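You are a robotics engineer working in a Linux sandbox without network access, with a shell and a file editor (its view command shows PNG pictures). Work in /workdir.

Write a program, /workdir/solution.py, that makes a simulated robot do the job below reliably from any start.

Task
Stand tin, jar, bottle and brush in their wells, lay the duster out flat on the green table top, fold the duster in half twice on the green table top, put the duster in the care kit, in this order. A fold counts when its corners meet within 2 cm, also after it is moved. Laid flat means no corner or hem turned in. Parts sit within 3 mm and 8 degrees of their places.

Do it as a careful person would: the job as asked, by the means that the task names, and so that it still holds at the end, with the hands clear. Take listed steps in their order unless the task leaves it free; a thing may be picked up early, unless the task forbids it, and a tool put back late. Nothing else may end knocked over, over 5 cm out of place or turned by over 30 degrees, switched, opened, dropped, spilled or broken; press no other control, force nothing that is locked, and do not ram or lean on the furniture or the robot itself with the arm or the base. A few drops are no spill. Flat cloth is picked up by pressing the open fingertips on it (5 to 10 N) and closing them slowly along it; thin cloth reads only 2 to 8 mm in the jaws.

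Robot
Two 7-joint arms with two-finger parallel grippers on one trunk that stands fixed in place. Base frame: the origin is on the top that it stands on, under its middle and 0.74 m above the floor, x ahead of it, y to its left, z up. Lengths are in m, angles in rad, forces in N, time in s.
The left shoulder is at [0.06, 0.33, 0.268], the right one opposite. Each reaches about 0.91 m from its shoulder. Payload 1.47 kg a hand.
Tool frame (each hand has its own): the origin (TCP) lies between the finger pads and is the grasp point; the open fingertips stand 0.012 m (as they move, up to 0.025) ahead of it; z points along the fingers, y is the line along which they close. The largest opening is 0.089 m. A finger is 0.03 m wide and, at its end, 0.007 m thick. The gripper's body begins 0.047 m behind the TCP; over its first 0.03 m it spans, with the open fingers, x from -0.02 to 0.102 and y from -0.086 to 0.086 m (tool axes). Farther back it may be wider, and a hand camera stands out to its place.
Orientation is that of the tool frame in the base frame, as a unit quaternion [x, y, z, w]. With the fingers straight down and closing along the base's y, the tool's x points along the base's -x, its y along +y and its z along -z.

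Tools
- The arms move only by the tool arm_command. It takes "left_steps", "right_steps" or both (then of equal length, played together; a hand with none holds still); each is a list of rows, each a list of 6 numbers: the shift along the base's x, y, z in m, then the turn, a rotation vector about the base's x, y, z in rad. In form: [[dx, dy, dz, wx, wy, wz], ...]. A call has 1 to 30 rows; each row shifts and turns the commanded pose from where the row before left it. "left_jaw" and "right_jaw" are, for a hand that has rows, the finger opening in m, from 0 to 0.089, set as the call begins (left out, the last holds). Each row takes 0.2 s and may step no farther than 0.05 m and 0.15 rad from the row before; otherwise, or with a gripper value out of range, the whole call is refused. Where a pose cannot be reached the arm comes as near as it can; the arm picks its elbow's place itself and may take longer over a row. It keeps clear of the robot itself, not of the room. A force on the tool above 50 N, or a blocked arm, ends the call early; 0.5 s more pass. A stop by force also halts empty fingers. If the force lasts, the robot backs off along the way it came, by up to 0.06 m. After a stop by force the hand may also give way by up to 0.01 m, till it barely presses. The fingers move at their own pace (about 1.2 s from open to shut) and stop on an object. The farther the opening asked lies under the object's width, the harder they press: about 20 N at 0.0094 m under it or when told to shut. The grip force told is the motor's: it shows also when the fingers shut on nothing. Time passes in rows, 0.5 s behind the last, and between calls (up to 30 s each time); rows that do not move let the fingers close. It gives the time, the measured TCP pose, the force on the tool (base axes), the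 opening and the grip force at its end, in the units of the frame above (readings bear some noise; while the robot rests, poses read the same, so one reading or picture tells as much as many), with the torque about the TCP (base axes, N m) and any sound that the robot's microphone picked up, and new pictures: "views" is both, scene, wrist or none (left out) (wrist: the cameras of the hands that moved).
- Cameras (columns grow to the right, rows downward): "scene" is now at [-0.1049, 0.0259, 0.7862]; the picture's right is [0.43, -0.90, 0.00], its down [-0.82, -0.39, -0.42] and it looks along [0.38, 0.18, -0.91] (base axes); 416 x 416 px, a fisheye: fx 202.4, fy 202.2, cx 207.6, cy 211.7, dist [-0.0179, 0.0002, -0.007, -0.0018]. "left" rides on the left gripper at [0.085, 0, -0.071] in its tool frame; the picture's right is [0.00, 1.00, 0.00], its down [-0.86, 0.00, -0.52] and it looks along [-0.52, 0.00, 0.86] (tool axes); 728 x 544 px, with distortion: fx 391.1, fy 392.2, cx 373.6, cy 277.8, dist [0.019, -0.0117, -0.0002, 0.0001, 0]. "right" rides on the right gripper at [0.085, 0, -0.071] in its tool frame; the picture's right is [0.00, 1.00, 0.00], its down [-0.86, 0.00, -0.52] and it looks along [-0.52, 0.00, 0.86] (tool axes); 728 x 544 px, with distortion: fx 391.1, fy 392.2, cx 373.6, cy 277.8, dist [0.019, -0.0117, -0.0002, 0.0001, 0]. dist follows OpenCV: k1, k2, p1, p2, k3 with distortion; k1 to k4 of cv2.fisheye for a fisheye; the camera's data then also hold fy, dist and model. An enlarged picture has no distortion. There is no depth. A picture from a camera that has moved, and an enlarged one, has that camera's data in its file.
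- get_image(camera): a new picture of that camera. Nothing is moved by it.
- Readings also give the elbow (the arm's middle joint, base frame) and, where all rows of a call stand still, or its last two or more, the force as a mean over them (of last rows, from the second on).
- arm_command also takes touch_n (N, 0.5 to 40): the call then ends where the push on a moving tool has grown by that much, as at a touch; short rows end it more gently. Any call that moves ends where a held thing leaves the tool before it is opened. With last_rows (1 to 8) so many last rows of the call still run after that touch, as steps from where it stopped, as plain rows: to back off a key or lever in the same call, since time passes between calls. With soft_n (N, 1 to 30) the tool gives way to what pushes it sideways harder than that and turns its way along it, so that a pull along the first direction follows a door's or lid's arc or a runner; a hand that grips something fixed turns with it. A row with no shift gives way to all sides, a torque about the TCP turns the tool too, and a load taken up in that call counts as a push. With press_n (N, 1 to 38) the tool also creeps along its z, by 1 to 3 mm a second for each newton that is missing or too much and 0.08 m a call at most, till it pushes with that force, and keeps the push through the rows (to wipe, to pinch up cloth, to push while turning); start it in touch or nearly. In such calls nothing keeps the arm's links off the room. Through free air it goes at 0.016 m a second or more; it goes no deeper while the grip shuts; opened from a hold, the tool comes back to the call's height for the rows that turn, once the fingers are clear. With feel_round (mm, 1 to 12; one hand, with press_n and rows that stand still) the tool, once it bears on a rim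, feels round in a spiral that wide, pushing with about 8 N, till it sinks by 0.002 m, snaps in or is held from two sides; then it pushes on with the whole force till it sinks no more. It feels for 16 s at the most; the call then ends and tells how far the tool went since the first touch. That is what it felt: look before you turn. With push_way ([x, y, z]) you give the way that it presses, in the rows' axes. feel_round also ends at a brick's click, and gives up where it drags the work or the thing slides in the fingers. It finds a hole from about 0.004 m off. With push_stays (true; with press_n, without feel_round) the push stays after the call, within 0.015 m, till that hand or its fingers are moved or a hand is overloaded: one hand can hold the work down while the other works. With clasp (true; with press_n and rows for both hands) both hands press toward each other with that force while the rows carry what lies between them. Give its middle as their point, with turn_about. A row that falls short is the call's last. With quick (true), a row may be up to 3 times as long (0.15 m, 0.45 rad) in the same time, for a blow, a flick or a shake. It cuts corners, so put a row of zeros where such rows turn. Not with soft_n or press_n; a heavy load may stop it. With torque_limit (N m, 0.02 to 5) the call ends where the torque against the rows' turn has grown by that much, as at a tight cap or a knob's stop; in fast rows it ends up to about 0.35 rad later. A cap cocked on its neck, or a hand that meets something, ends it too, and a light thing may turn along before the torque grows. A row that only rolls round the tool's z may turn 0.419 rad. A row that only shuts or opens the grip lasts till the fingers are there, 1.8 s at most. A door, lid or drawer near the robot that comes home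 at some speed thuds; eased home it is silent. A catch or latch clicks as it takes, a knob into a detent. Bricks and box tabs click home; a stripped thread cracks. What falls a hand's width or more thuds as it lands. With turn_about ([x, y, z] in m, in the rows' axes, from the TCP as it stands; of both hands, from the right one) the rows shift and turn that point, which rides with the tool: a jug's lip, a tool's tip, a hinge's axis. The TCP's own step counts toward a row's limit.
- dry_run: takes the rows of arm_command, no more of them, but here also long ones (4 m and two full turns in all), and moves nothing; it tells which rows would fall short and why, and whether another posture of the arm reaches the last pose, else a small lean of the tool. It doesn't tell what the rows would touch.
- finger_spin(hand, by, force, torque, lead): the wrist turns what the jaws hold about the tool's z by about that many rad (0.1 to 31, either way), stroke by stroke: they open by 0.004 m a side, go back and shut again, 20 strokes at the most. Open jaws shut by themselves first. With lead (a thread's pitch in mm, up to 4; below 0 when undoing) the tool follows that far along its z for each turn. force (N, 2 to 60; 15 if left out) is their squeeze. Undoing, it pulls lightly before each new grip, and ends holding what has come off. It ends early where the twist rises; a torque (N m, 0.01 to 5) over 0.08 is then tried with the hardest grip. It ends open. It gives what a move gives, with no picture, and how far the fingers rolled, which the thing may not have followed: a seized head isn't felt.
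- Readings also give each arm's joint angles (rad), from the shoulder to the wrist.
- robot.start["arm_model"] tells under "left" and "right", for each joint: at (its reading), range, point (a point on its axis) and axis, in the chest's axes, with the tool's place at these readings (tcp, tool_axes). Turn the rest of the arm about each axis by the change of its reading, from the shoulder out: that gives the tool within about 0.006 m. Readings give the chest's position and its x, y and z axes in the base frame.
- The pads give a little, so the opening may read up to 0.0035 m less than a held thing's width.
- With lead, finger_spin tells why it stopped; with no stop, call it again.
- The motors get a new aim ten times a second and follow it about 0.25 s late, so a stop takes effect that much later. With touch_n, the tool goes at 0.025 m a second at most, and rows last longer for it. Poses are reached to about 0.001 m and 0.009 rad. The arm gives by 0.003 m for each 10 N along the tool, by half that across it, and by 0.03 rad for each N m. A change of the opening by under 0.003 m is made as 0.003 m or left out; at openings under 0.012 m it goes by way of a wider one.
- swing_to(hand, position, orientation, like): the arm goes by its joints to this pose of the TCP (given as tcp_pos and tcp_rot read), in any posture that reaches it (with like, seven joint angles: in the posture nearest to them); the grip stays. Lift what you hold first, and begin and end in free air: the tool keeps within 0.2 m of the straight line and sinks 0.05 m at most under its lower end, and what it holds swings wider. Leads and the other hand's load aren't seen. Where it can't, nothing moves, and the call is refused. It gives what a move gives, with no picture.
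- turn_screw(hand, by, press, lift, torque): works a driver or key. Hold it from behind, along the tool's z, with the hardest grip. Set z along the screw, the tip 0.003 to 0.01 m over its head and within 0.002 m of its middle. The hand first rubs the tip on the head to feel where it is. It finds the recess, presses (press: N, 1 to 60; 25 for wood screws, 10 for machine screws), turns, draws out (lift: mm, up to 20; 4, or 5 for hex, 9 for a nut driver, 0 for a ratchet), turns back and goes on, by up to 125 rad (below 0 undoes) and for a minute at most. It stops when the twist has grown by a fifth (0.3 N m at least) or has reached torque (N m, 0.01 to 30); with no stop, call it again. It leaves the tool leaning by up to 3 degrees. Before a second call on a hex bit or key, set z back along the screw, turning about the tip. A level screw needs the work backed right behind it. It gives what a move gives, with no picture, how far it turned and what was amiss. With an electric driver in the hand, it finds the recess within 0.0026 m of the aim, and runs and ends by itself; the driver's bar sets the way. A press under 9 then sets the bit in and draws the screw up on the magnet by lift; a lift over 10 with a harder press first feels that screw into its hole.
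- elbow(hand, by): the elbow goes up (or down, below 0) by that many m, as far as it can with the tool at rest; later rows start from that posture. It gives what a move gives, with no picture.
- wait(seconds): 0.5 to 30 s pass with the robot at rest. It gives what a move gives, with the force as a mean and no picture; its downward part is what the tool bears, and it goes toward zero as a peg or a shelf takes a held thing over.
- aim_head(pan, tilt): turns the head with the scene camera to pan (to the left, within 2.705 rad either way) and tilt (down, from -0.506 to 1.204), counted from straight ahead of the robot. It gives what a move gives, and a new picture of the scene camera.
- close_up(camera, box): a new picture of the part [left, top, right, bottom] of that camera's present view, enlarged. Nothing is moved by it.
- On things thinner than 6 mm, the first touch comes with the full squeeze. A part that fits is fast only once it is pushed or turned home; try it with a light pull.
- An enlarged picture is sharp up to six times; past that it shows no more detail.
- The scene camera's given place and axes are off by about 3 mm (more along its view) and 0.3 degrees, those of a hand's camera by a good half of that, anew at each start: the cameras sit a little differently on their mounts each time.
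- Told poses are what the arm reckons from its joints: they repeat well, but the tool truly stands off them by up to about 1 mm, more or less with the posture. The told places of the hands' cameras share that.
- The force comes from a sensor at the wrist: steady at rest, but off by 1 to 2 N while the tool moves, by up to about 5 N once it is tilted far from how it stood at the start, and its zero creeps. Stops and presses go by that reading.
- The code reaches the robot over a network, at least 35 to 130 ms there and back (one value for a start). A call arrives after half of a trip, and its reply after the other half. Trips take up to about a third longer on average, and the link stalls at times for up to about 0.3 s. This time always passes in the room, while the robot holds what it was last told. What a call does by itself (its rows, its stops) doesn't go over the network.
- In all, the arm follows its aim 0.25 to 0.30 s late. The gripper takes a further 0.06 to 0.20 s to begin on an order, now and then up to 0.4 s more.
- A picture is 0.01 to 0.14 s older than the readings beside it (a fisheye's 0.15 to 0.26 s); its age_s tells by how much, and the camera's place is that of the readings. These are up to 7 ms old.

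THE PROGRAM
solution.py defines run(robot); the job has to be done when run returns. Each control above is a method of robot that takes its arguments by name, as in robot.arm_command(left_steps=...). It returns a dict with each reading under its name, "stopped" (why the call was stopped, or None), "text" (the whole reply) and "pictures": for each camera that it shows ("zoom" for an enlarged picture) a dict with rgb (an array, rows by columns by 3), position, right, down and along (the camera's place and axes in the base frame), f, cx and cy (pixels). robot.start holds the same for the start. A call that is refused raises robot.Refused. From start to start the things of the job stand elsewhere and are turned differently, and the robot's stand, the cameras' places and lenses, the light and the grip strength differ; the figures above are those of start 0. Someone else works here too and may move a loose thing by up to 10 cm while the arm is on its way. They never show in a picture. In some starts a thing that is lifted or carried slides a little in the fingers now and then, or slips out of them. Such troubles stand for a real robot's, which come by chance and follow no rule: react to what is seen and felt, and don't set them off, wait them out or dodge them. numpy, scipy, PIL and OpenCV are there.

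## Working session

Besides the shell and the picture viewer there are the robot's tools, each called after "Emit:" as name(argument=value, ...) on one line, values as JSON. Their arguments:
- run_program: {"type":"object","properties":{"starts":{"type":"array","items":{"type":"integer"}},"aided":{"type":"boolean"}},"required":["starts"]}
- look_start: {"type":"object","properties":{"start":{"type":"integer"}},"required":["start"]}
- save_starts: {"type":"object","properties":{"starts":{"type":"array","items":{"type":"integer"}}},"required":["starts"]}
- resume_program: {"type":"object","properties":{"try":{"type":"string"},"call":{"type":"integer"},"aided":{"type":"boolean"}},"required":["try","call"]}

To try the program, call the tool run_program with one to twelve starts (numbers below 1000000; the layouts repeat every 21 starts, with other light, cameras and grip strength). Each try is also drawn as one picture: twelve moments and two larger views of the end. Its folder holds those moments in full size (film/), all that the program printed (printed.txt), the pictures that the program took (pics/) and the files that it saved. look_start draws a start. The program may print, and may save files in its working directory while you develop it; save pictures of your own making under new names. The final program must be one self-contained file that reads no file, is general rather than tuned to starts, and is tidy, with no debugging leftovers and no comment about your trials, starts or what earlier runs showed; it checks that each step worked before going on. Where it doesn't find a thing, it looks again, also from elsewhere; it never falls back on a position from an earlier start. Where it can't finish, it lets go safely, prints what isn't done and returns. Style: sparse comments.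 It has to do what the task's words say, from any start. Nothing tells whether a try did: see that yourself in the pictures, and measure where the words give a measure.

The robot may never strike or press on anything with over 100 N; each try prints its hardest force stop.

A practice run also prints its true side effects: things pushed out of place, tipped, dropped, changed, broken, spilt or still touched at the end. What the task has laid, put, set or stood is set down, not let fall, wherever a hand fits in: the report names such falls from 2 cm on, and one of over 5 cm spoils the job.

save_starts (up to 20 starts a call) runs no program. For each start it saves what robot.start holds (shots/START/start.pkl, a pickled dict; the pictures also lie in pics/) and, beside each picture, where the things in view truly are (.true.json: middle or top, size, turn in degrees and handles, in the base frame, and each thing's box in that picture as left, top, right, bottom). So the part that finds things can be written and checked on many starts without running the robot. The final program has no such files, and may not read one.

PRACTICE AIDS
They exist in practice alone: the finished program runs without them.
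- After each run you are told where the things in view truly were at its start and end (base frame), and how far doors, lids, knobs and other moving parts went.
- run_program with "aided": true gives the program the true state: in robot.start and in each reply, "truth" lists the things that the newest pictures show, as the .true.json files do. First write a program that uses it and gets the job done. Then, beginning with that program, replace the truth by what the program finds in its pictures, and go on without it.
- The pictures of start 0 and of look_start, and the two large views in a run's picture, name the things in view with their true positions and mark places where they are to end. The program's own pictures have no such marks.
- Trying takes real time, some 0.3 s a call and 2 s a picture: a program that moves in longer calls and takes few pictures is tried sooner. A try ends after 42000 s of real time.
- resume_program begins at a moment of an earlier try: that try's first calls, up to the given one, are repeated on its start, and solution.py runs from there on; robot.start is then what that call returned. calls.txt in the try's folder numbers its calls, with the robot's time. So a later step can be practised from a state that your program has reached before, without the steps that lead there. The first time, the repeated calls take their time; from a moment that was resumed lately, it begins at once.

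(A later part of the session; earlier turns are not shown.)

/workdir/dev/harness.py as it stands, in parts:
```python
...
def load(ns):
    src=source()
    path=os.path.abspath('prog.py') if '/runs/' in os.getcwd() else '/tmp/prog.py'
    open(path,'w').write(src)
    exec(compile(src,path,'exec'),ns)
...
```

```bash
cd /workdir && cat src/45_models.py src/50_lookout.py
```

```text
# ---------------------------------------------------------------- the things, each in its own frame

def ring(radius, z, count=60):
    out = at(heading(np.linspace(0, 2 * np.pi, count, endpoint=False)).T, 0.0)
    return radius * out + z * UP, out


def rounded_box(half, corner, z, spacing=0.002):
    centres = (np.array(half) - corner) * np.array([[1, 1], [-1, 1], [-1, -1], [1, -1]])
    points, normals = [], []
    for k, (centre, following) in enumerate(zip(centres, np.roll(centres, -1, 0))):
        out = heading((k + np.linspace(0, 1, 7)) * np.pi / 2).T
        run = np.linspace(centre, following, int(norm(centre - following) / spacing) + 2)[1:-1]
        points += [centre + corner * out, run + corner * out[-1]]
        normals += [out, np.tile(out[-1], (len(run), 1))]
    return at(np.vstack(points), z), at(np.vstack(normals), 0.0)


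def facing(points, normals, eye, least=0.2):
    return (unit(at(eye - points, 0.0)) * normals).sum(1) > least


def annulus(inner, outer):
    return lambda p: np.abs(np.linalg.norm(p, axis=-1) - (inner + outer) / 2) <= (outer - inner) / 2


def box(half, centre=0.0):
    return lambda p: (np.abs(p - centre) <= half).all(-1)


def frame(half, width):
    return lambda p: box(np.add(half, width))(p) & ~box(half)(p)


def tin_edges(eye):
    return [Edge(*ring(0.0205, 0.02835), "label", "stroke")]


def jar_edges(eye):
    disc, out = ring(0.01715, 0.0423)
    edges = [Edge(disc, -out, "yellow", "not yellow")]
    if norm(eye[:2]) > 0.35 * eye[2]:
        for radius, z, way in ((0.02035, 0.0299, -UP), (0.0205, 0.0018, UP)):
            points = ring(radius, z)[0]
            edges.append(Edge(points, way, "amber", "not amber", facing(points, out, eye, 0.5), red=True))
    return edges


def bottle_edges(eye):
    neck, out = ring(0.00937, 0.0679, 40)
    edges = [Edge(neck, -UP, "white", "black", facing(neck, out, eye))]
    if norm(eye[:2]) < 0.25 * eye[2]:
        shoulder, out = ring(0.017, 0.057)
        return edges + [Edge(shoulder, -out, "white", "not white")]
    for z, way in ((0.016, -UP), (0.0498, UP)):
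        points, out = ring(0.01724, z)
        edges.append(Edge(points, way, "white", "band", facing(points, out, eye, 0.4)))
    for side in (-1, 1):
        out = at(heading(angle_of(eye) + side * np.arccos(0.00937 / max(norm(eye[:2]), 0.01))), 0.0)
        edges.append(Edge(0.00937 * out + np.linspace(0.07, 0.08, 6)[:, None] * UP, out, "not black", "black"))
    return edges


def brush_edges(eye):
    top, out = rounded_box((0.03755, 0.017), 0.0084, 0.0358)
    low = at(top, 0.0182)
    return [Edge(top, -out, "tan", "any", ~facing(top, out, eye, -0.05), red=True),
            Edge(low, UP - out, "tan", "not wood", facing(low, out, eye, 0.05))]


class Item:
    def __init__(self, name, width, length, height, well, tip, edges, patches, bars):
        self.name, self.width, self.length, self.height = name, width, length, height
        self.well, self.tip, self.edges, self.patches = np.array(well), tip, edges, patches
        self.round, self.beads = width == length, beads(*bars)
        self.yaws = np.zeros(1) if self.round else np.arange(0, np.pi, np.pi / 18)

    def spheres(self, p, R):
        return np.c_[self.beads[:, :3] @ R.T + p, self.beads[:, 3]]


def hoop(radius, z, bead):
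    return [(p, p, bead, 1) for p in ring(radius - bead, z, 10)[0]]


ITEMS = [
    Item("tin", 0.052, 0.052, 0.028, (-0.0865, -0.062), 0.017, tin_edges,
         [(0.028, "label", annulus(0, 0.022)), (0.028, "not label", annulus(0.029, 0.035))],
         hoop(0.026, 0.009, 0.009) + hoop(0.026, 0.02, 0.009) + [((0, 0, 0.014), (0, 0, 0.014), 0.014, 1)]),
    Item("jar", 0.041, 0.041, 0.042, (-0.0765, 0.064), 0.023, jar_edges,
         [(0.042, "yellow", annulus(0, 0.016)), (0.042, "not yellow", annulus(0.02, 0.026))],
         hoop(0.0205, 0.009, 0.009) + hoop(0.0205, 0.034, 0.009) + [((0, 0, 0.021), (0, 0, 0.021), 0.0205, 1)]),
    Item("bottle", 0.034, 0.034, 0.084, (-0.1225, 0.066), 0.033, bottle_edges,
         [(0.083, "black", annulus(0, 0.007)), (0.061, "white", annulus(0.011, 0.0155)),
          (0.058, "not white", annulus(0.021, 0.027))],
         [((0, 0, 0.015), (0, 0, 0.051), 0.0175, 4), ((0, 0, 0.068), (0, 0, 0.076), 0.0105, 2)]),
    Item("brush", 0.034, 0.075, 0.036, (-0.0985, 0.001), 0.021, brush_edges,
         [(0.036, "wood", box((0.034, 0.014))), (0.03, "not wood", frame((0.042, 0.022), 0.008))],
         [((-0.029, y, z), (0.029, y, z), 0.0095, 6) for y in (-0.008, 0.008) for z in (0.009, 0.027)]),
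]


def in_well(p, spare=0.0):
    return np.any([annulus(0, item.width / 2 + spare)(p - item.well) if item.round else
                   box((item.length / 2 + spare, item.width / 2 + spare), item.well)(p) for item in ITEMS], 0)


KIT_PATCHES = [(TRAY_FLOOR, "cream", box(TRAY_HALF - 0.012, TRAY)),
               (0.028, "leather", frame(KIT_HALF - 0.008, 0.009)),
               (0.028, "leather", box((0.004, 0.09), (-0.048, 0))),
               (INSERT_TOP, "cream", lambda p: box(INSERT_HALF - 0.004, INSERT)(p) & ~in_well(p, 0.002))]


def kit_edges(eye, filled=()):
    rim, out = rounded_box(KIT_HALF, 0.015, KIT_TOP - 0.0001, 0.004)
    foot, straight = at(rim - 0.0005 * out, 0.0), np.abs(out).max(1) > 0.999
    edges = [Edge(rim, -out, "leather", "table", straight & ~facing(rim, out, eye, -0.03), red=True),
             Edge(foot, UP, "leather", "table", straight & facing(foot, out, eye, 0.03), red=True)]
    for item in (item for item in ITEMS if item.name not in filled):
        if item.round:
            (points, out), shown = ring(item.width / 2 + WELL_PLAY, INSERT_TOP, 48), True
        else:
            points, out = rounded_box(np.array([item.length, item.width]) / 2 + WELL_PLAY, 1e-4, INSERT_TOP, 0.003)
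            shown = np.abs(out).max(1) > 0.999
        edges.append(Edge(points + at(item.well, 0.0), out, "cream", "well", shown))
    for centre, half, floor in ((INSERT, INSERT_HALF, INSERT_TOP), (TRAY, TRAY_HALF, TRAY_FLOOR)):
        corners = centre + half * np.array([[-1, -1], [1, -1], [1, 1], [-1, 1]])
        for start, end in zip(corners, np.roll(corners, -1, 0)):
            inward = perp(unit(end - start))
            points = np.linspace(start, end, int(norm(end - start) / 0.004))[2:-2]
            edges.append(Edge(at(points, floor if (eye[:2] - start) @ inward > 0 else KIT_TOP), at(inward, 0.0),
                              "cream", "leather"))
    return edges


# ---------------------------------------------------------------- finding things

PARKED = {"left": ([0.36, 0.24, 0.33], down(0.0, 0.35)), "right": ([0.33, -0.385, 0.33], down(0.0, 0.35))}
OUTLOOKS = [("right", [0.33, -0.2, 0.42], down(0.0, 0.05)), ("right", [0.33, -0.2, 0.36], down(0.0, 0.6)),
            ("right", [0.27, -0.06, 0.33], down(0.6, 0.1)), ("right", [0.3, -0.36, 0.3], down(-0.2, -0.1)),
            ("left", [0.36, 0.2, 0.38], down(0.0, 0.1)), ("right", [0.45, -0.2, 0.3], down(1.2, 0.3)),
            ("right", [0.4, -0.25, 0.3], down(-1.2, 0.3))]


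class Lookout(Rig):
    def __init__(self, robot):
        super().__init__(robot)
        self.poses, self.filled, self.mounts = {}, set(), {}
        self.cloth, self.green = np.zeros((0, 2)), False

    def view(self, reply, camera):
        view = View(reply["pictures"][camera], self.mounts.get(camera, np.zeros(6)))
        return view.behind(np.vstack([self.body(hand) for hand in HANDS] + [TRUNK]))

    def look(self, camera):
        return self.view(self.call("get_image", camera=camera), camera)

    def extend_table(self, view):
        grid = plan_grid([0.3, 0.0], 0.8, 0.005)
        self.green = self.green | ndimage.binary_opening(view.sample("table", at(grid, 0.0))[0] > 0.7, iterations=3)
        labels = ndimage.label(ndimage.binary_dilation(self.green, iterations=10))[0] * self.green
        points = grid[self.green & (labels == np.bincount(labels[self.green], minlength=1).argmax())]
        if len(points) > 4000:
            self.table = np.percentile(points, [0.3, 99.7], axis=0).T.ravel()

    def find_table(self):
        self.extend_table(self.view(self.state, "scene"))
        for pan in (0.0, 0.7, -0.7):
            if self.table is None:
                self.extend_table(self.view(self.call("aim_head", pan=pan, tilt=1.15), "scene"))
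        if self.table is None:
            raise GiveUp("the green table top is not in sight")

    def table_grid(self, cell):
        x0, x1, y0, y1 = self.table
        return plan_grid([(x0 + x1) / 2, (y0 + y1) / 2], [(x1 - x0) / 2 + 0.02, (y1 - y0) / 2 + 0.02], cell)

    def park(self, hand):
        return self.arrived(hand, *PARKED[hand], 0.02) or self.travel(hand, *PARKED[hand])

    def outlook(self, hand, p, R):
        parked = self.park(other(hand))
        if not self.travel(hand, p, R) or not parked:
            self.park(other(hand))
            self.travel(hand, p, R)
        return self.look(hand)

    def fit_kit(self, view):
        """The kit's pose as this view has it, or None; the known pose follows."""
        view = view.behind([s for spheres in self.things.values() for s in spheres])

        def guesses():
            if self.kit is not None:
                yield self.kit
            for _, place in match(view, KIT_PATCHES, 0.19, np.arange(90) * np.pi / 45, self.table_grid(0.004)):
                yield place

        best = None, None, 0.0, 0
        for guess in guesses():
            fit = fit_edges(view, lambda eye: kit_edges(eye, self.filled), *upright(guess, guess[2]),
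                            [0.01, 0.01, 0.005, 0.005, 0.005, 0.1], (16, 16, 8, 4, 3))
            if fit[2] > best[2] and (fit[2] > 0.6 and fit[3] > 45 or fit[2] > 0.5 and fit[3] > 120):
                best = fit
            if best[2] > 0.8:
                break
        p, R = best[:2]
        if p is None:
            return None
        self.kit = np.r_[p[:2], angle_of(R[:, 0])]
        for item in (item for item in ITEMS if item.name in self.filled):
            self.note(item, upright(placed(item.well, self.kit), self.kit[2], WELL_FLOOR))
        return p, R

    def calibrate(self, hand, spot):
        """Find how the hand's camera sits on its mount, from views of the kit with the wrist turned."""
        corners, sightings = at(INSERT / 2 + 0.1 * heading(np.arange(4) * np.pi / 2).T, INSERT_TOP), []
        for turn in (0.0, 1.4, -1.4):
            if self.travel(hand, at(spot, 0.19), down(self.arms[hand].bearing(spot) + turn)):
                view = self.look(hand)
                kit = self.fit_kit(view)
                if kit:
                    sightings.append((view, (corners @ kit[1].T + kit[0] - view.eye) @ view.axes))

        def misses(x):
            seen = [view.eye + (x[:3] + c @ turned(x[3:6]).T) @ view.axes.T for view, c in sightings]
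            return np.r_[(np.array(seen) - placed(corners, x[6:])).ravel() / 0.0004, x[:6] / 0.003]

        if sightings:
            fit = least_squares(misses, np.r_[np.zeros(6), self.kit])
            print('mount', (fit.x[:6] * 1000).round(1), len(sightings), np.abs(fit.fun[:-6]).max())
            if np.abs(fit.fun[:-6]).max() < 4:
                self.mounts[hand], self.kit = fit.x[:6], fit.x[6:]

    def note(self, item, pose):
        self.poses[item.name], self.things[item.name] = pose, item.spheres(*pose)

    def forget(self, item):
        self.poses.pop(item.name, None)
        self.things.pop(item.name, None)

    def find(self, view, item, grid):
        """Where the item stands upright in this view, on the table or in the kit; None if it is not seen."""
        best, pose = 0.0, None
        known = self.poses.get(item.name)
        places = match(view, item.patches, 0.06, item.yaws, grid, count=4)
        for score, place in places + ([(0.5, np.r_[known[0][:2], angle_of(known[1][:, 0])])] if known else []):
            if score < 0.2 or place[0] < 0.0:
                continue
            base = 0.0
            if self.kit is not None and box(KIT_HALF)(local(place[:2], self.kit)):
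                base = WELL_FLOOR if box(INSERT_HALF, INSERT)(local(place[:2], self.kit)) else TRAY_FLOOR
            ray = at(place, item.height) - view.eye
            guess = upright(place[:2] + ray[:2] * base / ray[2], place[2], base)
            p, R, share, count = fit_edges(view, item.edges, *guess, [0.005, 0.005, 0.003, 0.005, 0.005, 0.1], (10, 5, 3))
            if share > 0.6 and count >= 24 and share + 0.3 * score > best:
                best, pose = share + 0.3 * score, upright(p, angle_of(R[:, 0]), base)
        return pose

    def survey(self, wanted):
        """Look over the table till the kit and the wanted items are found."""
        missing = {item.name for item in wanted} | {"kit"}
        for number, outlook in enumerate(OUTLOOKS):
            view = self.outlook(*outlook)
            self.extend_table(view)
            if "kit" in missing and self.fit_kit(view):
                missing.remove("kit")
            for item in ITEMS:
                if item.name not in self.filled and (number == 0 or item.name in missing):
                    pose = self.find(view, item, self.table_grid(0.002))
                    if pose:
                        self.note(item, pose)
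                        missing.discard(item.name)
            if number == 0:
                grid = self.table_grid(0.01)
                self.cloth = grid[ndimage.binary_opening(view.sample("orange", at(grid, 0.015))[0] > 0.5, iterations=2)]
            if not missing:
                break
        return missing
```

```bash
cd /workdir && cat src/60_items.py
```

```text
# ---------------------------------------------------------------- standing the items in their wells

def grasp_pose(item, pose, yaw, pitch):
    R = down(yaw, pitch)
    tip = pose[0] + max(item.tip - 0.004 * abs(pitch), 0.016) * UP
    return tip - tip_length(item.width) * R[:, 2], R


def hover_over(item, grasp):
    return grasp[0] + max(0.075, item.height + 0.005) * UP, grasp[1]


def grasps(rig, item, hand, pitch):
    """Ways (yaw, opening) to take the item at this pitch, the roomiest first."""
    pose, found = rig.poses[item.name], []
    bearing = rig.arms[hand].bearing(pose[0])
    yaws = bearing + np.arange(-7, 8) * 0.3 if item.round else angle_of(pose[1][:, 0]) + np.array([0, np.pi])
    for yaw, spare in itertools.product(yaws, (0.022, 0.012)):
        grasp = grasp_pose(item, pose, yaw, pitch)
        for q in rig.postures(hand, *grasp, item.width + spare, ignore=item.name):
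            if rig.trace(hand, q, line(grasp, hover_over(item, grasp)), item.width + spare, ignore=item.name):
                room = min(rig.room(hand, q, item.width + spare + 0.01, ignore=item.name), 0.004)
                found.append((room + 0.5 * spare - 0.001 * abs(wrap(yaw - bearing)), yaw, item.width + spare))
                break
    return [way[1:] for way in sorted(found, reverse=True)]


def take(rig, item, hand, yaw, pitch, jaw):
    """Close the fingers on the item; gives its pose in the tool's frame."""
    def reachable(q):
        return rig.trace(hand, q, line(hover, grasp), jaw, ignore=item.name) is not None

    grasp = grasp_pose(item, rig.poses[item.name], yaw, pitch)
    hover = hover_over(item, grasp)
    if not rig.travel(hand, *hover, jaw, reachable):
        return None
    before, view = rig.poses[item.name], rig.look(hand)
    pose = rig.find(view, item, plan_grid(before[0][:2], 0.15, 0.002))
    if pose is None:
        raise Retry(f"the {item.name} is not where it was")
    turn = 0.0 if item.round else wrap(2 * (angle_of(pose[1][:, 0]) - yaw)) / 2
    if norm(pose[0] - before[0]) > 0.015 or abs(turn) > 0.2:
        raise Retry(f"the {item.name} has moved")
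    rig.note(item, pose)
    grasp = grasp_pose(item, pose, yaw + turn, pitch)
    over = grasp[0] + (item.height - item.tip + 0.02) * UP
    rig.move(hand, over, grasp[1])
    stopped = rig.move(hand, *grasp, step=0.005, touch_n=5)["stopped"]
    if not stopped and not rig.arrived(hand, *grasp, 0.003):
        rig.move(hand, *hover, step=0.02)
        return None
    p, R, share, _ = fit_edges(rig.look(hand), item.edges, *pose, [0.004, 0.004, 0.004, 0.005, 0.005, 0.05])
    if stopped or share < 0.45 or abs((p - rig.pose(hand)[0]) @ grasp[1][:, 1]) > 0.007:
        rig.move(hand, *hover, step=0.02)
        raise Retry(f"the {item.name} is not between the fingers")
    rig.set_jaws({hand: item.width - 0.01})
    if not holds(rig, item, hand):
        let_go(rig, item, hand, 0.02)
        raise Retry(f"the {item.name} is not gripped squarely")
    p, R, share, _ = fit_edges(rig.look(hand), item.edges, p, R, [0.004, 0.004, 0.004, 0.005, 0.005, 0.05])
    rig.forget(item)
    return compose(inverse(rig.pose(hand)), (p, R))


def holds(rig, item, hand):
    return -0.004 < rig.opening(hand) - item.width < 0.002 and rig.state[hand + "_finger_force"] > 5


def let_go(rig, item, hand, spare):
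    rig.set_jaws({hand: min(0.089, max(item.width, rig.opening(hand)) + spare)})
    rig.shift(hand, (item.height - item.tip + 0.004) * UP, step=0.008)
    rig.shift(hand, max(0.135 - rig.pose(hand)[0][2], 0.03) * UP)


def carry_path(rig, item, hand, grip, goal, q=None, start=None):
    """A low way for the held item to a tool pose where it stands; the way ends above that pose."""
    start, q = (rig.pose(hand), rig.joints(hand)) if start is None else (start, q)
    foot, goal_foot = compose(start, grip)[0], compose(goal, grip)[0]
    others = np.vstack([s for name, s in rig.things.items() if name != item.name] + [TRUNK])
    others = np.vstack([others, np.c_[at(rig.cloth, 0.03), np.full(len(rig.cloth), 0.02)]])
    ahead = at(goal[0] - start[0], 0.0)
    aside, opening = np.cross(UP, unit(ahead)), item.width + 0.004
    bends = [(0.5, 0.0)] + [(t, s * d) for d in (0.05, 0.1, 0.15) for t in (0.5, 0.85, 0.15, 1.15) for s in (-1, 1)]
    for height, long_way, (t, shift) in itertools.product((0.006, 0.038, 0.048, 0.064, 0.108), (False, True), bends):
        rise, end = start[0] + max(height - foot[2], 0) * UP, goal[0] + (height - goal_foot[2]) * UP
        level = line((rise, start[1]), (end, goal[1]), step=0.02, turn=0.1, long_way=long_way)
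        level = line((rise, start[1]), (end, goal[1]), step=(norm(ahead) + 1e-3) / (len(level) + 14 * abs(shift) / 0.15),
                     turn=0.1, long_way=long_way)
        s = np.arange(1, len(level) + 1) / len(level)
        bend = (shift * aside + (t - 0.5) * ahead * (shift != 0)) * (4 * s * (1 - s))[:, None]
        level = [(p + b, R) for (p, R), b in zip(level, bend)]
        loads = [item.spheres(*compose(pose, grip)) for pose in level]
        if all(gap(load, others) > 0.005 and rig.ground(load + [0, 0, 0, 0.01]).max() < height - 0.003 for load in loads):
            path = line(start, (rise, start[1]), step=0.012) + level
            postures = rig.trace(hand, q, path, opening, ignore=item.name)
            if postures and rig.trace(hand, postures[-1], line(level[-1], goal, step=0.02), opening, ignore=item.name):
                return path
    return None


def well_poses(rig, item, grip, hand):
    """Tool poses that stand the held item in its well, the roomiest first."""
    found, well = [], placed(item.well, rig.kit)
    tool = inverse(grip)
    for quarter in range(0, 4, 1 if item.round else 2):
        yaw = rig.kit[2] + quarter * np.pi / 2
        if item.round:
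            yaw -= angle_of(perp(tool[1][:2, 1]))
        goal = compose(upright(well, yaw, WELL_FLOOR), tool)
        for q in rig.postures(hand, *goal, item.width + 0.004, ignore=item.name):
            fingers = hand_spheres(*goal, item.width + 0.004)
            room = min([gap(fingers, s) for name, s in rig.things.items() if name != item.name] + [0.012])
            across = abs(goal[1][:2, 1] @ heading(rig.kit[2]))
            turn = abs(wrap(angle_of(goal[1][:, 0]) - rig.arms[hand].bearing(well)))
            found.append((room + 0.01 * across * (item.name == "tin") - 0.001 * turn, goal))
            break
    return [goal for _, goal in sorted(found, key=lambda entry: -entry[0])]


def free_poses(rig, item, grip, hand):
    """Tool poses that stand the held item on a free spot where the right hand can take it from above."""
    spots, here = rig.table_grid(0.02).reshape(-1, 2), compose(rig.pose(hand), grip)
    x0, x1, y0, y1 = rig.table
    taken = np.vstack([s[:, :2] for s in rig.things.values()] + [rig.cloth, TRUNK[:4, :2]])
    room = np.minimum(cdist(spots, taken).min(1), (np.abs(local(spots, rig.kit)) - KIT_HALF).max(1) + 0.01)
    reach = np.linalg.norm(spots - rig.arms["right"].shoulder[:2], axis=1)
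    usable = (room > 0.045) & (reach > 0.25) & (reach < 0.5) & (spots[:, 0] > 0.13) & (spots[:, 0] < x1 - 0.05) \
        & (spots[:, 1] > y0 + 0.05)
    cost = np.linalg.norm(spots - here[0][:2], axis=1) - 6 * np.minimum(room, 0.08)
    arm, tool = rig.arms[hand], inverse(grip)
    for spot in spots[usable][np.argsort(cost[usable])][:12]:
        for offset in (0.0, 0.6, -0.6, 1.2, -1.2, 1.8, -1.8):
            goal = compose(upright(spot, arm.bearing(spot) + offset - angle_of(-perp(-tool[1][:2, 1]))), tool)
            if next(rig.postures(hand, *goal, item.width + 0.016), None) is not None:
                yield goal


def carry(rig, item, hand, grip, goals):
    for goal in goals:
        path = carry_path(rig, item, hand, grip, goal)
        if path:
            rig.glide({hand: path})
            if not holds(rig, item, hand):
                rig.move(hand, at(rig.pose(hand)[0], 0.15), step=0.02)
                raise Retry(f"the {item.name} slipped from the fingers")
            return rig.arrived(hand, *path[-1])
    return False


def set_down(rig, item, hand):
    p = rig.pose(hand)[0]
    rig.move(hand, at(p, tip_length(item.width) + 0.004), step=0.003, touch_n=3)
    let_go(rig, item, hand, 0.014)


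def sight(rig, item, hand, grip):
    """From one picture, the kit's pose and the held item's pose in the tool's frame, where it may have slid."""
    view, tool = rig.look(hand), rig.pose(hand)
    fit = fit_edges(view, item.edges, *compose(tool, grip), [0.001, 0.0004, 0.001, 0.004, 0.02, 0.002], (5, 3, 2), tool[1])
    if fit[2] < 0.8:
        for tilt, drop, aside in itertools.product((0.0, 0.15, -0.15), (0.0, 0.007), (0.0, 0.007, -0.007)):
            guess = compose(tool, compose((np.array([aside, 0, drop]), turned([0, tilt, 0])), grip))
            wide = fit_edges(view, item.edges, *guess, [0.005, 0.0005, 0.005, 0.004, 0.1, 0.002], (16, 8, 4, 2), tool[1])
            if wide[2] > fit[2] + 0.1 and wide[3] > fit[3]:
                fit = wide
    if fit[2] > 0.5:
        grip = compose(inverse(tool), fit[:2])
    print('   share', round(fit[2], 2), fit[3], (grip[0] * 1000).round(1), 'err ')
    rig.things[item.name] = item.spheres(*compose(tool, grip))
    kit = rig.fit_kit(view)
    rig.forget(item)
    return kit, grip


def insert(rig, item, hand, grip):
    """Line the held item up with its well by sight and lower it in. False if the kit is not under the hand."""
    for nudge in [np.zeros(2)] * 2 + [0.0008 * heading(a) for a in (1.6, 4.7, 0, 3.1)]:
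        for height in (0.033, 0.029, 0.027, 0.027, 0.027):
            kit, grip = sight(rig, item, hand, grip)
            if not holds(rig, item, hand):
                raise Retry(f"the {item.name} slipped from the fingers")
            if kit is None:
                return False
            foot, R = compose(inverse(kit), compose(rig.pose(hand), grip))
            print(item.name, 'err', ((foot - at(item.well, 0)) * 1000).round(2), 'lean', round(lean(R), 4), round(angle_of(R[:, 0]), 3))
            if norm(foot[:2] - item.well) > 0.012:
                return False
            yaw = angle_of(R[:, 0]) if item.round else np.pi * round(angle_of(R[:, 0]) / np.pi)
            aim = compose(compose(kit, upright(item.well + nudge, yaw, height)), inverse(grip))
            if height < 0.028 and foot[2] < 0.03 and norm(foot[:2] - item.well - nudge) < 0.0005 and lean(R) < 0.015:
                break
            rig.move(hand, *aim, step=0.004)
        top = rig.pose(hand)[0][2]
        rig.move(hand, aim[0] - (height - WELL_FLOOR + 0.004) * UP, aim[1], step=0.002, touch_n=4)
        depth = compose(inverse(kit), compose(rig.pose(hand), grip))[0][2]
        print('depth', round(depth, 4), rig.force(hand))
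        if depth < WELL_FLOOR + 0.0025:
            return True
        rig.move(hand, at(rig.pose(hand)[0], top + 0.007), step=0.004)
    return False


def seated(rig, item, view):
    """Whether this view shows the item down in its well, rather than on top of the insert."""
    def edges(eye):
        return [edge for edge in item.edges(eye) if (edge.points[:, 2] > INSERT_TOP - WELL_FLOOR).all()]

    rig.filled.add(item.name)
    rig.note(item, upright(placed(item.well, rig.kit), rig.kit[2], WELL_FLOOR))
    kit = rig.fit_kit(view)
    play = 0.0007 if kit else 0.002
    low, high = (fit_edges(view, edges, *compose(kit or upright(rig.kit, rig.kit[2]), upright(item.well, 0.0, z)),
                           [play, play, play, 0.01, 0.01, 0.02], (6, 4, 3)) for z in (WELL_FLOOR, INSERT_TOP))
    if low[2] > max(0.5, high[2]) and lean(low[1]) < 0.08:
        return True
    rig.filled.remove(item.name)
    return False


def pick(rig, item):
    for hand, pitches in (("right", (0.0, -0.15, -0.3, -0.45, -0.6, 0.2)), ("left", (0.0, 0.25, -0.25, 0.5))):
        if hand == "left":
            rig.park("right")
        for pitch in pitches:
            for yaw, jaw in grasps(rig, item, hand, pitch)[:3]:
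                taken = take(rig, item, hand, yaw, pitch, jaw)
                if taken:
                    print('took', item.name, hand, round(yaw, 2), pitch, round(jaw, 3))
                    return hand, pitch, taken
    raise Retry(f"no way to take the {item.name}")


def stand_once(rig, item):
    if rig.survey([item]):
        raise Retry(f"the {item.name} or the kit is not in sight")
    if norm(local(rig.poses[item.name][0], rig.kit) - item.well) < 0.006:
        over = placed(item.well + [0.03, 0], rig.kit)
        if seated(rig, item, rig.outlook("right", at(over, 0.17), down(rig.arms["right"].bearing(over)))):
            return True
    if "right" not in rig.mounts:
        rig.calibrate("right", placed(INSERT / 2, rig.kit))
    hand, pitch, grip = pick(rig, item)
    try:
        for _ in range(3 if hand == "right" and abs(pitch) < 0.25 else 0):
            if not carry(rig, item, hand, grip, well_poses(rig, item, grip, hand)):
                break
            if insert(rig, item, hand, grip):
                let_go(rig, item, hand, 0.004)
                return seated(rig, item, rig.look(hand))
    finally:
        if holds(rig, item, hand):
            carry(rig, item, hand, grip, free_poses(rig, item, grip, hand))
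            set_down(rig, item, hand)
    return False


def stand(rig, item):
    for _ in range(8):
        try:
            if stand_once(rig, item):
                return
        except Retry as trouble:
            print(trouble)
    raise GiveUp(f"the {item.name} is not in its well")
```

```bash
cd /workdir && cat src/65_outline.py src/70_hands.py dev/harness.py dev/exp.py dev/oshow.py dev/fake.py dev/tr.sh dev/notes.sh
```

```text
# ---------------------------------------------------------------- the duster's outline

SIDE, CELL = 0.289, 0.0015


class Corner:
    """A convex bend of the outline. Its quality tells how much it looks like one of the cloth's own corners."""

    def __init__(self, rim, index):
        def legs(near, far):
            steps = np.arange(int(near / CELL), int(far / CELL))
            return [rim[(index + sign * steps) % len(rim)] for sign in (1, -1)]

        self.index, self.point = index, rim[index]
        near, far = ([unit(leg.mean(0) - self.point) for leg in legs(*span)] for span in ((0.008, 0.02), (0.03, 0.055)))
        self.angle, tip = (np.arccos(np.clip(a @ b, -1, 1)) for a, b in (far, near))
        self.inward = unit(perp(far[0] - far[1]))
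        bent = max(abs(cross2(a, b)) for a, b in zip(near, far))
        square = np.interp(np.degrees(self.angle), [25, 60, 80, 98, 125, 160], [0.55, 0.6, 1.0, 1.0, 0.3, 0.0])
        self.quality = square * np.interp(tip - self.angle, [0.15, 0.6], [1.0, 0.5]) * np.interp(bent, [0.15, 0.5], [1.0, 0.7])


class Outline:
    def __init__(self, grid, mask):
        self.grid, self.mask, self.points = grid, mask, grid[mask]
        self.area, self.centre = mask.sum() * CELL ** 2, grid[mask].mean(0)
        self.depth = ndimage.distance_transform_edt(mask) * CELL
        rim = max(cv2.findContours(mask.astype(np.uint8), cv2.RETR_EXTERNAL, cv2.CHAIN_APPROX_NONE)[0], key=len)[:, 0]
        rim = ndimage.gaussian_filter1d(grid[rim[:, 1], rim[:, 0]], 0.8, axis=0, mode="wrap")
        rim = rim if cross2(rim, np.roll(rim, -1, 0)).sum() > 0 else rim[::-1]
        run = np.r_[0, np.linalg.norm(np.diff(rim, axis=0), axis=1).cumsum()]
        self.rim = rim = np.stack([np.interp(np.arange(0, run[-1], CELL), run, v) for v in rim.T], -1)
        bend = sum(np.arctan2(cross2(a, b), (a * b).sum(1))
                   for a, b in ((rim - np.roll(rim, k, 0), np.roll(rim, -k, 0) - rim) for k in (6, 20))) / 2
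        peaks = np.flatnonzero((bend == ndimage.maximum_filter1d(bend, 41, mode="wrap")) & (bend > 0.4))
        self.corners = [Corner(rim, index) for index in peaks]

    def inside(self, points):
        """How deep in the outline the points lie."""
        where = (np.asarray(points) - self.grid[0, 0]) / CELL
        return ndimage.map_coordinates(self.depth, np.moveaxis(np.atleast_2d(where), -1, 0), order=1)

    def waviness(self, a, b):
        """How far the rim between two corners strays from a straight line."""
        rim, count = np.roll(self.rim, -a.index, 0), (b.index - a.index) % len(self.rim)
        return min(np.abs(cross2(part - a.point, unit(b.point - a.point))).max() for part in (rim[:count + 1], rim[count:]))

    def quad(self):
        """The four points of the rim that reach farthest toward the corners of its box, counterclockwise."""
        yaw = np.radians(cv2.minAreaRect(self.rim.astype(np.float32))[2])
        return np.array([self.rim[(self.rim @ heading(yaw + (k + 0.5) * np.pi / 2)).argmax()] for k in range(4)])


def sides_of(quad):
    return np.linalg.norm(np.roll(quad, -1, 0) - quad, axis=1)


def outline_in(views, grid, height=0.003):
    """The cloth's outline from these views, or None, and the points of it that border on what is not in sight."""
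    hits, seen = np.zeros((2,) + grid.shape[:2], np.float32)
    for view in views:
        more, shown = view.sample("orange", at(grid, height))
        hits, seen = np.where(shown > 0.99, more, hits), np.maximum(seen, shown)
    labels, count = ndimage.label(ndimage.binary_opening(hits > 0.5, iterations=1))
    if not count:
        return None, []
    mask = ndimage.binary_fill_holes(labels == 1 + np.bincount(labels.ravel())[1:].argmax())
    if mask.sum() * CELL ** 2 < 0.002:
        return None, []
    return Outline(grid, mask), grid[ndimage.binary_dilation(mask, iterations=3) & ~mask & (seen < 0.99)]
# ---------------------------------------------------------------- handling cloth


NOBODY = np.zeros((0, 4))


def tip_pose(point, R, opening=0.0):
    """The tool pose with the fingertips over a point and their lowest corner at its height."""
    return point + 0.015 * abs(R[2, 0]) * UP - tip_length(opening) * R[:, 2], R


def follows(rig, hand, q, stops, jaw):
    """Whether one arm can go down with open fingers to the second stop, and on with shut ones."""
    poses = [stop[hand] for stop in stops]
    postures = rig.trace(hand, q, line(*poses[:2]), jaw, NOBODY) and rig.trace(hand, q, line(*poses), 0.01, NOBODY)
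    # With the upper arm upright, the left elbow could swing out to the wall.
    return bool(postures) and (hand == "right" or min(abs(q[1]) for q in postures) > 0.3)


def agree(rig, stops, jaw, postures=None):
    return all(rig.trace_both(together(*part), postures, opening, strict=postures is not None)
               for part, opening in ((stops[:2], jaw), (stops, 0.01)))


def rehearse(rig, stops, jaw):
    """Postures at the first of these {hand: pose} stops from which the hands can play them all, or None."""
    options = []
    for hand, pose in stops[0].items():
        options.append([(hand, q) for q in rig.postures(hand, *pose, jaw, NOBODY) if follows(rig, hand, q, stops, jaw)])
        if not options[-1]:
            return None
    choices = map(dict, itertools.product(*options))
    return next((choice for choice in choices if len(choice) == 1 or agree(rig, stops, jaw, choice)), None)


def get_ready(rig, stops, jaw):
    """Bring the empty hands to the first stop, in postures that suit the others."""
    postures = rehearse(rig, stops, jaw)
    if postures is None:
        return False

    def bring(hand, exact):
        def suits(q):
            elbow, planned = (rig.arms[hand].fk(v)[2][3] for v in (q, postures[hand]))
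            return (not exact or norm(elbow - planned) < 0.03) and follows(rig, hand, q, stops, jaw)

        return rig.travel(hand, *stops[0][hand], jaw, suits)

    for exact, aside in itertools.product((False, True), (False, True)):
        for hand in HANDS:
            if aside or hand not in postures:
                rig.park(hand)
        there = {hand: bring(hand, exact) for hand in postures}
        if all(there[hand] or bring(hand, exact) for hand in postures) and agree(rig, stops, jaw):
            return True
    return False


def play(rig, *stops, step=0.04, jaws=None, **options):
    paths = together({hand: rig.aims[hand] for hand in stops[0]}, *stops, step=step)
    if rig.trace_both(paths, give=0.01) is None:
        raise Retry("the arms cannot make that move")
    return rig.glide(paths, jaws, **options)


def press(rig, hands, force):
    """Lower the fingers from just above the cloth and press on it."""
    for hand in hands:
        rig.shift(hand, -0.04 * UP, step=0.003, touch_n=1.2)
    rig.call("arm_command", **{hand + "_steps": [STILL] * 3 for hand in hands}, press_n=force, push_way=[0, 0, -1])


def pinch(rig, slides, force):
    """Gather cloth between the pressing fingers, while each hand slides along so that one finger stands still."""
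    press(rig, slides, force)
    rows = {hand + "_steps": [[*(slide / 5).tolist(), 0.0, 0.0, 0.0, 0.0]] * 5 + [STILL] * 3 for hand, slide in slides.items()}
    rig.call("arm_command", **rows, **{hand + "_jaw": 0.0 for hand in slides}, press_n=force, push_way=[0, 0, -1])


def leaning(rig, hand, point, yaw, opening=0.0, level=False):
    """A pose with the fingertips at a point, leant as the reach asks; level keeps both tips at one height."""
    arm = rig.arms[hand]
    tilt = np.interp(arm.reach(point) + 0.3 * max(point[2] - 0.12, 0), [0.1, 0.33, 0.58, 0.85], [-0.65, 0, 0, 0.6])
    if level:
        along = np.cos(yaw - arm.bearing(point))
        return tip_pose(point, down(yaw, np.clip(tilt * along / (0.85 * along ** 2 + 0.15), -0.45, 0.45)), opening)
    return tip_pose(point, turned(at(-tilt * perp(heading(arm.bearing(point))), 0.0)) @ down(yaw), opening)


def tips(rig, hand):
    p, R = rig.aims[hand]
    return p + tip_length(0.0) * R[:, 2]


def tighten(rig, most):
    """Draw the hands apart till the cloth between them is taut; gives the span."""
    way = unit(at(tips(rig, "left") - tips(rig, "right"), 0.0))

    def pull():
        return (rig.force("right") - rig.force("left")) @ way / 2

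    def spread(by):
        play(rig, {hand: (rig.aims[hand][0] + sign * by / 2 * way, rig.aims[hand][1]) for hand, sign in zip(HANDS, (1, -1))})

    slack = pull()
    while norm(tips(rig, "left") - tips(rig, "right")) < most and pull() - slack < 1.2:
        spread(0.01)
    spread(-0.012)
    return norm(tips(rig, "left") - tips(rig, "right"))
"""Loads the program from src/ and wraps the robot to log and record."""
import glob, pickle, time, sys, os
import numpy as np, cv2
np.set_printoptions(precision=4, suppress=True, linewidth=170)
def source():
    return ''.join(open(f).read() for f in sorted(glob.glob('/workdir/src/*.py')))
def load(ns):
    src=source()
    path=os.path.abspath('prog.py') if '/runs/' in os.getcwd() else '/tmp/prog.py'
    open(path,'w').write(src)
    exec(compile(src,path,'exec'),ns)
class Spy:
    def __init__(s,robot,loud=False):
        s.loud=loud; s.robot=robot; s.Refused=robot.Refused; s.start=dict(robot.start); s.n=0; s.t0=time.time(); s.tag=''; s.truth=s.start.get('truth'); s.last=s.start; s.k=0
        if 'arm_model' not in s.start:
            s.start['arm_model']=pickle.load(open('/workdir/shots/0/start.pkl','rb'))['arm_model']
        os.makedirs('rec',exist_ok=True)
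    def __getattr__(s,name):
        def f(**kw):
            try: r=getattr(s.robot,name)(**kw)
            except s.Refused as e:
                open('trace.txt','a').write(f'   REFUSED {name} {str(e)[:300]}\n'); raise
            s.n+=1; s.last={**s.last,**r}
            if r.get('truth'): s.truth=r['truth']
            extra=[l for l in r['text'].split('\n') if not l.startswith(('clock','left_','right_','chest','head','hardest','stops so','left joints','right joints'))]
            hs=[h for h in('left','right') if h+'_steps' in kw or kw.get('hand')==h]
            opts={k:(round(v,4) if isinstance(v,float) else v) for k,v in kw.items() if k not in('left_steps','right_steps','like','position','orientation','hand','box')}
            msg=f"[{s.n} t={r.get('clock')} {time.time()-s.t0:.0f}s] {name} {opts}"
            for h in hs:
                if h+'_tcp_pos' in r: msg+=f" {h[0].upper()} n={len(kw.get(h+'_steps',[]))} p={r[h+'_tcp_pos']} F={r[h+'_contact_force']} o={r[h+'_opening']}/{r[h+'_finger_force']}"
            if extra and name not in('get_image','close_up'): msg+='\n      > '+' | '.join(extra).replace("the force on the tool changed by as much as was asked; the commanded pose now lies on the row's line, as far along as the tool got","touch")[:400]
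            for c,p in r.get('pictures',{}).items():
                s.k+=1; fn=f'rec/{s.n:03d}_{c}'
                cv2.imwrite(fn+'.png',p['rgb'][...,::-1])
                pickle.dump(({k:v for k,v in p.items() if k!='rgb'},{k:v for k,v in s.last.items() if k not in('pictures','text','arm_model')},s.tag),open(fn+'.pkl','wb'))
                for t in r.get('truth',[]):
                    if t['name']=='duster' and s.tag.startswith('cloth'): msg+=f"\n      cloth {t['own_corners']} open {t['lies_open']} top {t['top_z']} "+str({k:v for k,v in t.items() if k not in('own_corners','lies_open','top_z','name','corners','centre','box')})
            (print(msg,flush=True) if s.loud else 0); open('trace.txt','a').write(msg+'\n'+''.join(f"      q{h[0]} {r.get(h+'_joint angles')}\n" for h in hs))
            return r
        return f
    def thing(s,name):
        return next(t for t in s.truth if name in t['name'])
def rec(fn):
    p,st,tag=pickle.load(open(fn[:-4]+'.pkl','rb')); p['rgb']=np.ascontiguousarray(cv2.imread(fn[:-4]+'.png')[...,::-1]); return p,st,tag
def quiet(ns):
    def p(*a): open('trace.txt','a').write('## '+' '.join(str(x) for x in a)+'\n')
    ns['print']=p
def setup(robot):
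    robot=harness.Spy(robot); g=Lookout(robot); robot.tag='cloth'
    g.table=np.array([-0.09,0.59,-0.45,0.475]); g.kit=np.array([0.446,-0.211,1.55])
    harness.quiet(globals())
    return robot,g
def corners(robot): return np.array(robot.thing('duster')['own_corners'])
def now(g,hands=HANDS): return {h:g.aims[h] for h in hands}
def snap(g,*cams):
    for c in cams or ('scene',): g.call('get_image',camera=c)
def things_from_truth(g,robot):
    for it in ITEMS:
        try: t=robot.thing(it.name); g.note(it,upright(t['centre'][:2],np.radians(t['yaw'])+np.pi/2,t['foot_top_z'][0]))
        except StopIteration: pass
def zoomat(g,cam,pt,half=120):
    u=View(g.state['pictures'][cam]).project(at(pt,0.0)); u=np.clip(u,[half,half*0.75],[728-half,544-half*0.75])
    keep=g.state['pictures']
    g.call('close_up',camera=cam,box=[int(u[0]-half),int(u[1]-half*0.75),int(u[0]+half),int(u[1]+half*0.75)]); g.state['pictures']=keep
def overhead(g,c,h=0.44,hand='left'):
    for yaw in (0.0,-0.4,0.4,-0.8):
        R=down(yaw,0.5); p=at(c,h)-R@[0.085,0,-0.071]-at(0.03*heading(yaw),0)
        if g.park(other(hand)) and g.travel(hand,p,R,0.089): break
    snap(g,hand)
def why(g,paths,opening=0.01):
    q={h:g.joints(h) for h in HANDS}
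    for k,poses in enumerate(zip(*paths.values())):
        for h,pose in zip(paths,poses):
            q[h]=g.arms[h].converge(q[h],*pose)
            if q[h] is None: return f'row {k} {h} no ik'
        for h in paths:
            arm=g.arms[h]; upper,lower,tool=arm.spheres(q[h],opening); partner=g.body(other(h),q[other(h)],opening); moving=np.vstack([upper[5:],lower,tool])
            T=dict(slack=(arm.slack(q[h])-0.04)/10,wall=g.table[3]-0.005-(moving[:,1]+moving[:,3]).max(),far=g.table[1]+0.12-(tool[:,0]+tool[:,3]).max(),trunk=gap(moving,TRUNK)-0.015,partner=gap(moving,partner)-0.015,
                   self=gap(np.vstack([lower[3:],tool]),upper[:9])-0.01,things=gap(tool,np.vstack(list(g.things.values())))-0.004 if g.things else 1,ground=(tool[:,2]-tool[:,3]*0.9-g.ground(tool)).min()+0.002,low=(lower[:,2]-lower[:,3]).min()-0.05)
            bad={n:round(float(v),4) for n,v in T.items() if v<0}
            if bad: return f'row {k} {h} {bad} q={q[h].round(2)} p={poses[0][0].round(3)}'
def terms(g,h,q,opening,partner=NOBODY):
    arm=g.arms[h]; upper,lower,tool=arm.spheres(q,opening); moving=np.vstack([upper[5:],lower,tool])
    T=dict(slack=(arm.slack(q)-0.04)/10,wall=g.table[3]-0.005-(moving[:,1]+moving[:,3]).max(),far=g.table[1]+0.12-(tool[:,0]+tool[:,3]).max(),trunk=gap(moving,TRUNK)-0.015,partner=gap(moving,partner)-0.015,
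           self=gap(np.vstack([lower[3:],tool]),upper[:9])-0.01,things=gap(tool,np.vstack(list(g.things.values())))-0.004 if g.things else 1,ground=(tool[:,2]-tool[:,3]*0.9-g.ground(tool)).min()+0.002,low=(lower[:,2]-lower[:,3]).min()-0.05,
           q2=abs(q[1])-0.3 if h=='left' else 1)
    return {n:round(float(v),4) for n,v in T.items() if v<0}
def diagnose(g,S,jaw):
    ok={}
    for h in S[0]:
        ok[h]=[]
        for sw in (0.8,1.0,0.55,0.3,0) if h=='left' else (0,-0.35,0.35,-0.7,0.7):
            q=q0=g.arms[h].posture(*S[0][h],sw); msg='no start' if q is None else None
            for k in range(len(S)-1):
                for pose in line(S[k][h],S[k+1][h]):
                    if msg: break
                    q=g.arms[h].converge(q,*pose)
                    bad='ik' if q is None else terms(g,h,q,jaw if k==0 else 0.01)
                    if bad: msg=f'leg {k} {bad} {pose[0].round(2)}'
            print(h,sw,msg)
            if not msg: ok[h].append(q0)
    if len(ok)==2 and all(ok.values()):
        for h in ok: g.state[h+'_joint angles']=ok[h][0]
        print('both',why(g,together(*S)))
"""oshow.py cols cell pics...: plan view with outline, corners and the true corners"""
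import sys; sys.path.insert(0,'/workdir/dev')
from cshow import *
def plan(f,px=330,half=0.27,o=None,marks=()):
    p,st,tag=harness.rec(f); v=View(p); cam=f[:-4].split('_')[-1]
    if cam in HANDS: v=v.behind(hand_spheres(np.array(st[cam+'_tcp_pos']),Rotation.from_quat(st[cam+'_tcp_rot']).as_matrix(),st[cam+'_opening']))
    o,cut=outline_in([v],plan_grid([0.35,0.1],[0.3,0.42],CELL))
    c=(o.points.min(0)+o.points.max(0))/2 if o else np.array([0.4,0.15]); s=px/(2*half)
    G=plan_grid(c,half,1/s)[::-1,::-1]; im=np.ascontiguousarray(v.pixels(p['rgb'][...,::-1].copy(),v.project(at(G,0.003))))
    uv=lambda q:(int(px/2-(q[1]-c[1])*s),int(px/2-(q[0]-c[0])*s))
    for t in st.get('truth') or []:
        if t['name']=='duster':
            for i,q in enumerate(t['own_corners']): cv2.circle(im,uv(q),4,(255,255,0),1,cv2.LINE_AA); cv2.putText(im,str(i),(uv(q)[0]+4,uv(q)[1]+12),0,0.35,(255,255,0),1,cv2.LINE_AA)
    if o:
        for k in o.corners:
            if k.quality>0.25: cv2.line(im,uv(k.point),uv(k.point-0.012*k.inward),(255,255,255),1); cv2.putText(im,f'{k.quality*100:.0f}',tuple(np.add(uv(k.point-0.022*k.inward),(-7,3)).tolist()),0,0.35,(255,255,255),1,cv2.LINE_AA)
        for q in cut[::10]: cv2.circle(im,uv(q),1,(0,0,255),-1)
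    for q in marks: cv2.drawMarker(im,uv(q),(255,0,0),cv2.MARKER_CROSS,9,2)
    cv2.putText(im,short(f).replace('_left','').replace('_right','')+(f' {o.area/SIDE**2:.2f}' if o else ''),(2,11),0,0.38,(255,255,255),1,cv2.LINE_AA)
    return im[:px,:px]
def sheet(ims,cols,out='viz/m.png'):
    while len(ims)%cols: ims.append(ims[0]*0)
    cv2.imwrite(out,np.vstack([np.hstack(ims[i:i+cols]) for i in range(0,len(ims),cols)]))
if __name__=='__main__':
    sheet([plan(f,int(sys.argv[2])) for f in sys.argv[3:]],int(sys.argv[1]))
import sys; sys.path.insert(0,'/workdir/dev')
from fit1 import *
import json
class Fake:
    Refused=ValueError
    def __init__(s,i=0): s.start=pickle.load(open(f'/workdir/shots/{i}/start.pkl','rb'))
def things(i):
    T=json.load(open(f'/workdir/shots/{i}/pics/000_scene.true.json')); return T if isinstance(T,list) else T.get('things',T)
def rig_for(i,cls=None):
    g=(cls or Lookout)(Fake(i)); g.find_table()
    k=[t for t in things(i) if t['name']=='care kit' and 'centre' in t][0]
    g.kit=np.r_[k['centre'][:2],np.radians(k['yaw'])]
    for it in ITEMS: g.filled.add(it.name); g.note(it,upright(placed(it.well,g.kit),g.kit[2],WELL_FLOOR))
    return g
#!/bin/bash
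# condensed trace of the newest run (or $1)
d=${1:-$(ls -d /workdir/runs/* | tail -1)}
grep -v '^      q' $d/trace.txt | grep -v get_image | sed -e 's/arm_command //' -e "s/'//g" -e 's/ t=[0-9.]* [0-9]*s//' -e 's/, /,/g' -e 's/ {}//' | uniq | cut -c1-${W:-210}
#!/bin/bash
# usage: notes.sh run-prefix [grep-v pattern]
for d in /workdir/runs/$1_start*; do echo -n "== ${d##*_}: "; grep -E '^##|REFUSED|out of reach|thud|passed its|block' $d/trace.txt | grep -vE "${2:- err }" | sed 's/^## //' | cut -c1-${3:-90} | tr '\n' ';' | cut -c1-${4:-900}; echo; done
```

```bash
cd /workdir && cat dev/cshow.py; ls shots; cat solution.py; ls runs | tail -30; python3 -c "
import json
T=json.load(open('shots/0/pics/000_scene.true.json'))
T=T if isinstance(T,list) else T.get('things',T)
for t in T:
    if t['name']=='duster': print(t)
"
```

```text
"""cshow.py cols width pics...: pictures with the true corners marked"""
import sys; sys.path.insert(0,'/workdir/dev')
from fit1 import *
def marked(f,crop=False):
    p,st,tag=harness.rec(f); v=View(p); im=p['rgb'][...,::-1].copy()
    for t in st.get('truth') or []:
        if t['name']=='duster':
            for i,u in enumerate(v.project(np.array(t['own_corners']))):
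                u=tuple(int(x) for x in u.clip(-999,9999)); cv2.circle(im,u,7,(255,255,0),1,cv2.LINE_AA); cv2.putText(im,str(i),(u[0]+8,u[1]-4),0,0.6,(255,255,0),1,cv2.LINE_AA)
    return im
def montage(ims,names,cols,w,out='viz/m.png'):
    h=int(w*544/728); cs=[]
    for im,n in zip(ims,names):
        s=min(w/im.shape[1],h/im.shape[0]); im=cv2.resize(im,None,fx=s,fy=s,interpolation=cv2.INTER_AREA if s<1 else cv2.INTER_CUBIC)
        c=np.zeros((h,w,3),np.uint8); c[:min(h,im.shape[0]),:min(w,im.shape[1])]=im[:h,:w]; cv2.putText(c,n,(3,14),0,0.45,(255,255,255),1); cs.append(c)
    while len(cs)%cols: cs.append(cs[0]*0)
    cv2.imwrite(out,np.vstack([np.hstack(cs[i:i+cols]) for i in range(0,len(cs),cols)]))
def short(f): return f.split('/')[-3][-11:].replace('start','s')+' '+f.split('/')[-1][:-4]
if __name__=='__main__':
    fs=sys.argv[3:]; montage([marked(f) for f in fs],[short(f) for f in fs],int(sys.argv[1]),int(sys.argv[2]))
0
1
10
11
12
13
14
15
16
17
18
19
2
20
21
22
23
3
4
42
43
5
6
7
8
9
import sys; sys.path.insert(0,'/workdir/dev')
import harness; harness.load(globals()); exec(open('/workdir/dev/exp.py').read())
def relay(robot,g,pair,way,C):
    c=C.mean(0); jaw=0.036; sg={'left':1,'right':-1}
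    src={h:C[i]+0.025*unit(c-C[i]) for h,i in pair.items()}
    yaw={h:wrap(2*angle_of(c-C[i]))/2 for h,i in pair.items()}
    end={h:way*sg[h]*np.pi/4 for h in HANDS}
    x1=0.275 if way<0 else 0.55; mid=0.13
    def low(z,w): return {h:leaning(g,h,at(src[h],z),yaw[h],w,True) for h in HANDS}
    def air(t,z,span): return {h:leaning(g,h,np.array([x1+way*t,mid+sg[h]*span/2,z]),end[h]) for h in HANDS}
    def lay(span): return [air(-0.32,0.27,span),air(-0.27,0.235,span),air(-0.02,0.008,span),air(0,0.006,span)]
    S=[low(0.05,jaw),low(0.013,jaw),low(0.03,0),air(-0.15,0.25,0.21),air(-0.32,0.3,0.21)]
    if not get_ready(g,S+lay(0.24),jaw): raise RuntimeError('not ready')
    play(g,S[1]); pinch(g,{h:np.zeros(2) for h in HANDS},5); snap(g,'left','right')
    play(g,*S[2:],step=0.03); span=tighten(g,0.3); print('span',span); g.call('wait',seconds=1.0); snap(g,'scene')
    play(g,*lay(span),step=0.03); snap(g,'left','right')
    g.set_jaws({h:0.05 for h in HANDS}); play(g,air(0.01,0.08,span+0.02))
    overhead(g,[0.41,0.13],0.42)
def run(robot):
    robot,g=setup(robot); things_from_truth(g,robot); C=corners(robot)[:,:2]; C[1]=C[0]+C[2]-C[3]
    relay(robot,g,{'left':0,'right':3},-1,C)
014_start8
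015_start2
016_start2
017_start2
018_start2
019_start2
020_start2
021_start2
022_start2
023_start2
024_start2
025_start2
026_start2
027_start2
028_start2
029_start2
030_start2
031_start2
032_start2
033_start2
034_start2
035_start2
036_start2
037_start2
038_start2
039_start2
040_start2
041_start2
042_start2
043_start2
{'name': 'duster', 'centre': [0.33, 0.166, 0.022], 'corners': [[0.292, 0.268, 0.031], [0.224, 0.227, 0.001], [0.363, 0.05, 0.003], [0.375, 0.092, 0.001]], 'top_z': 0.087, 'own_corners': [[0.363, 0.05, 0.003], [0.333, 0.152, 0.001], [0.224, 0.227, 0.001], [0.368, 0.131, 0.039]], 'lies_open': 0.19, 'box': [193, 184, 247, 209]}
```

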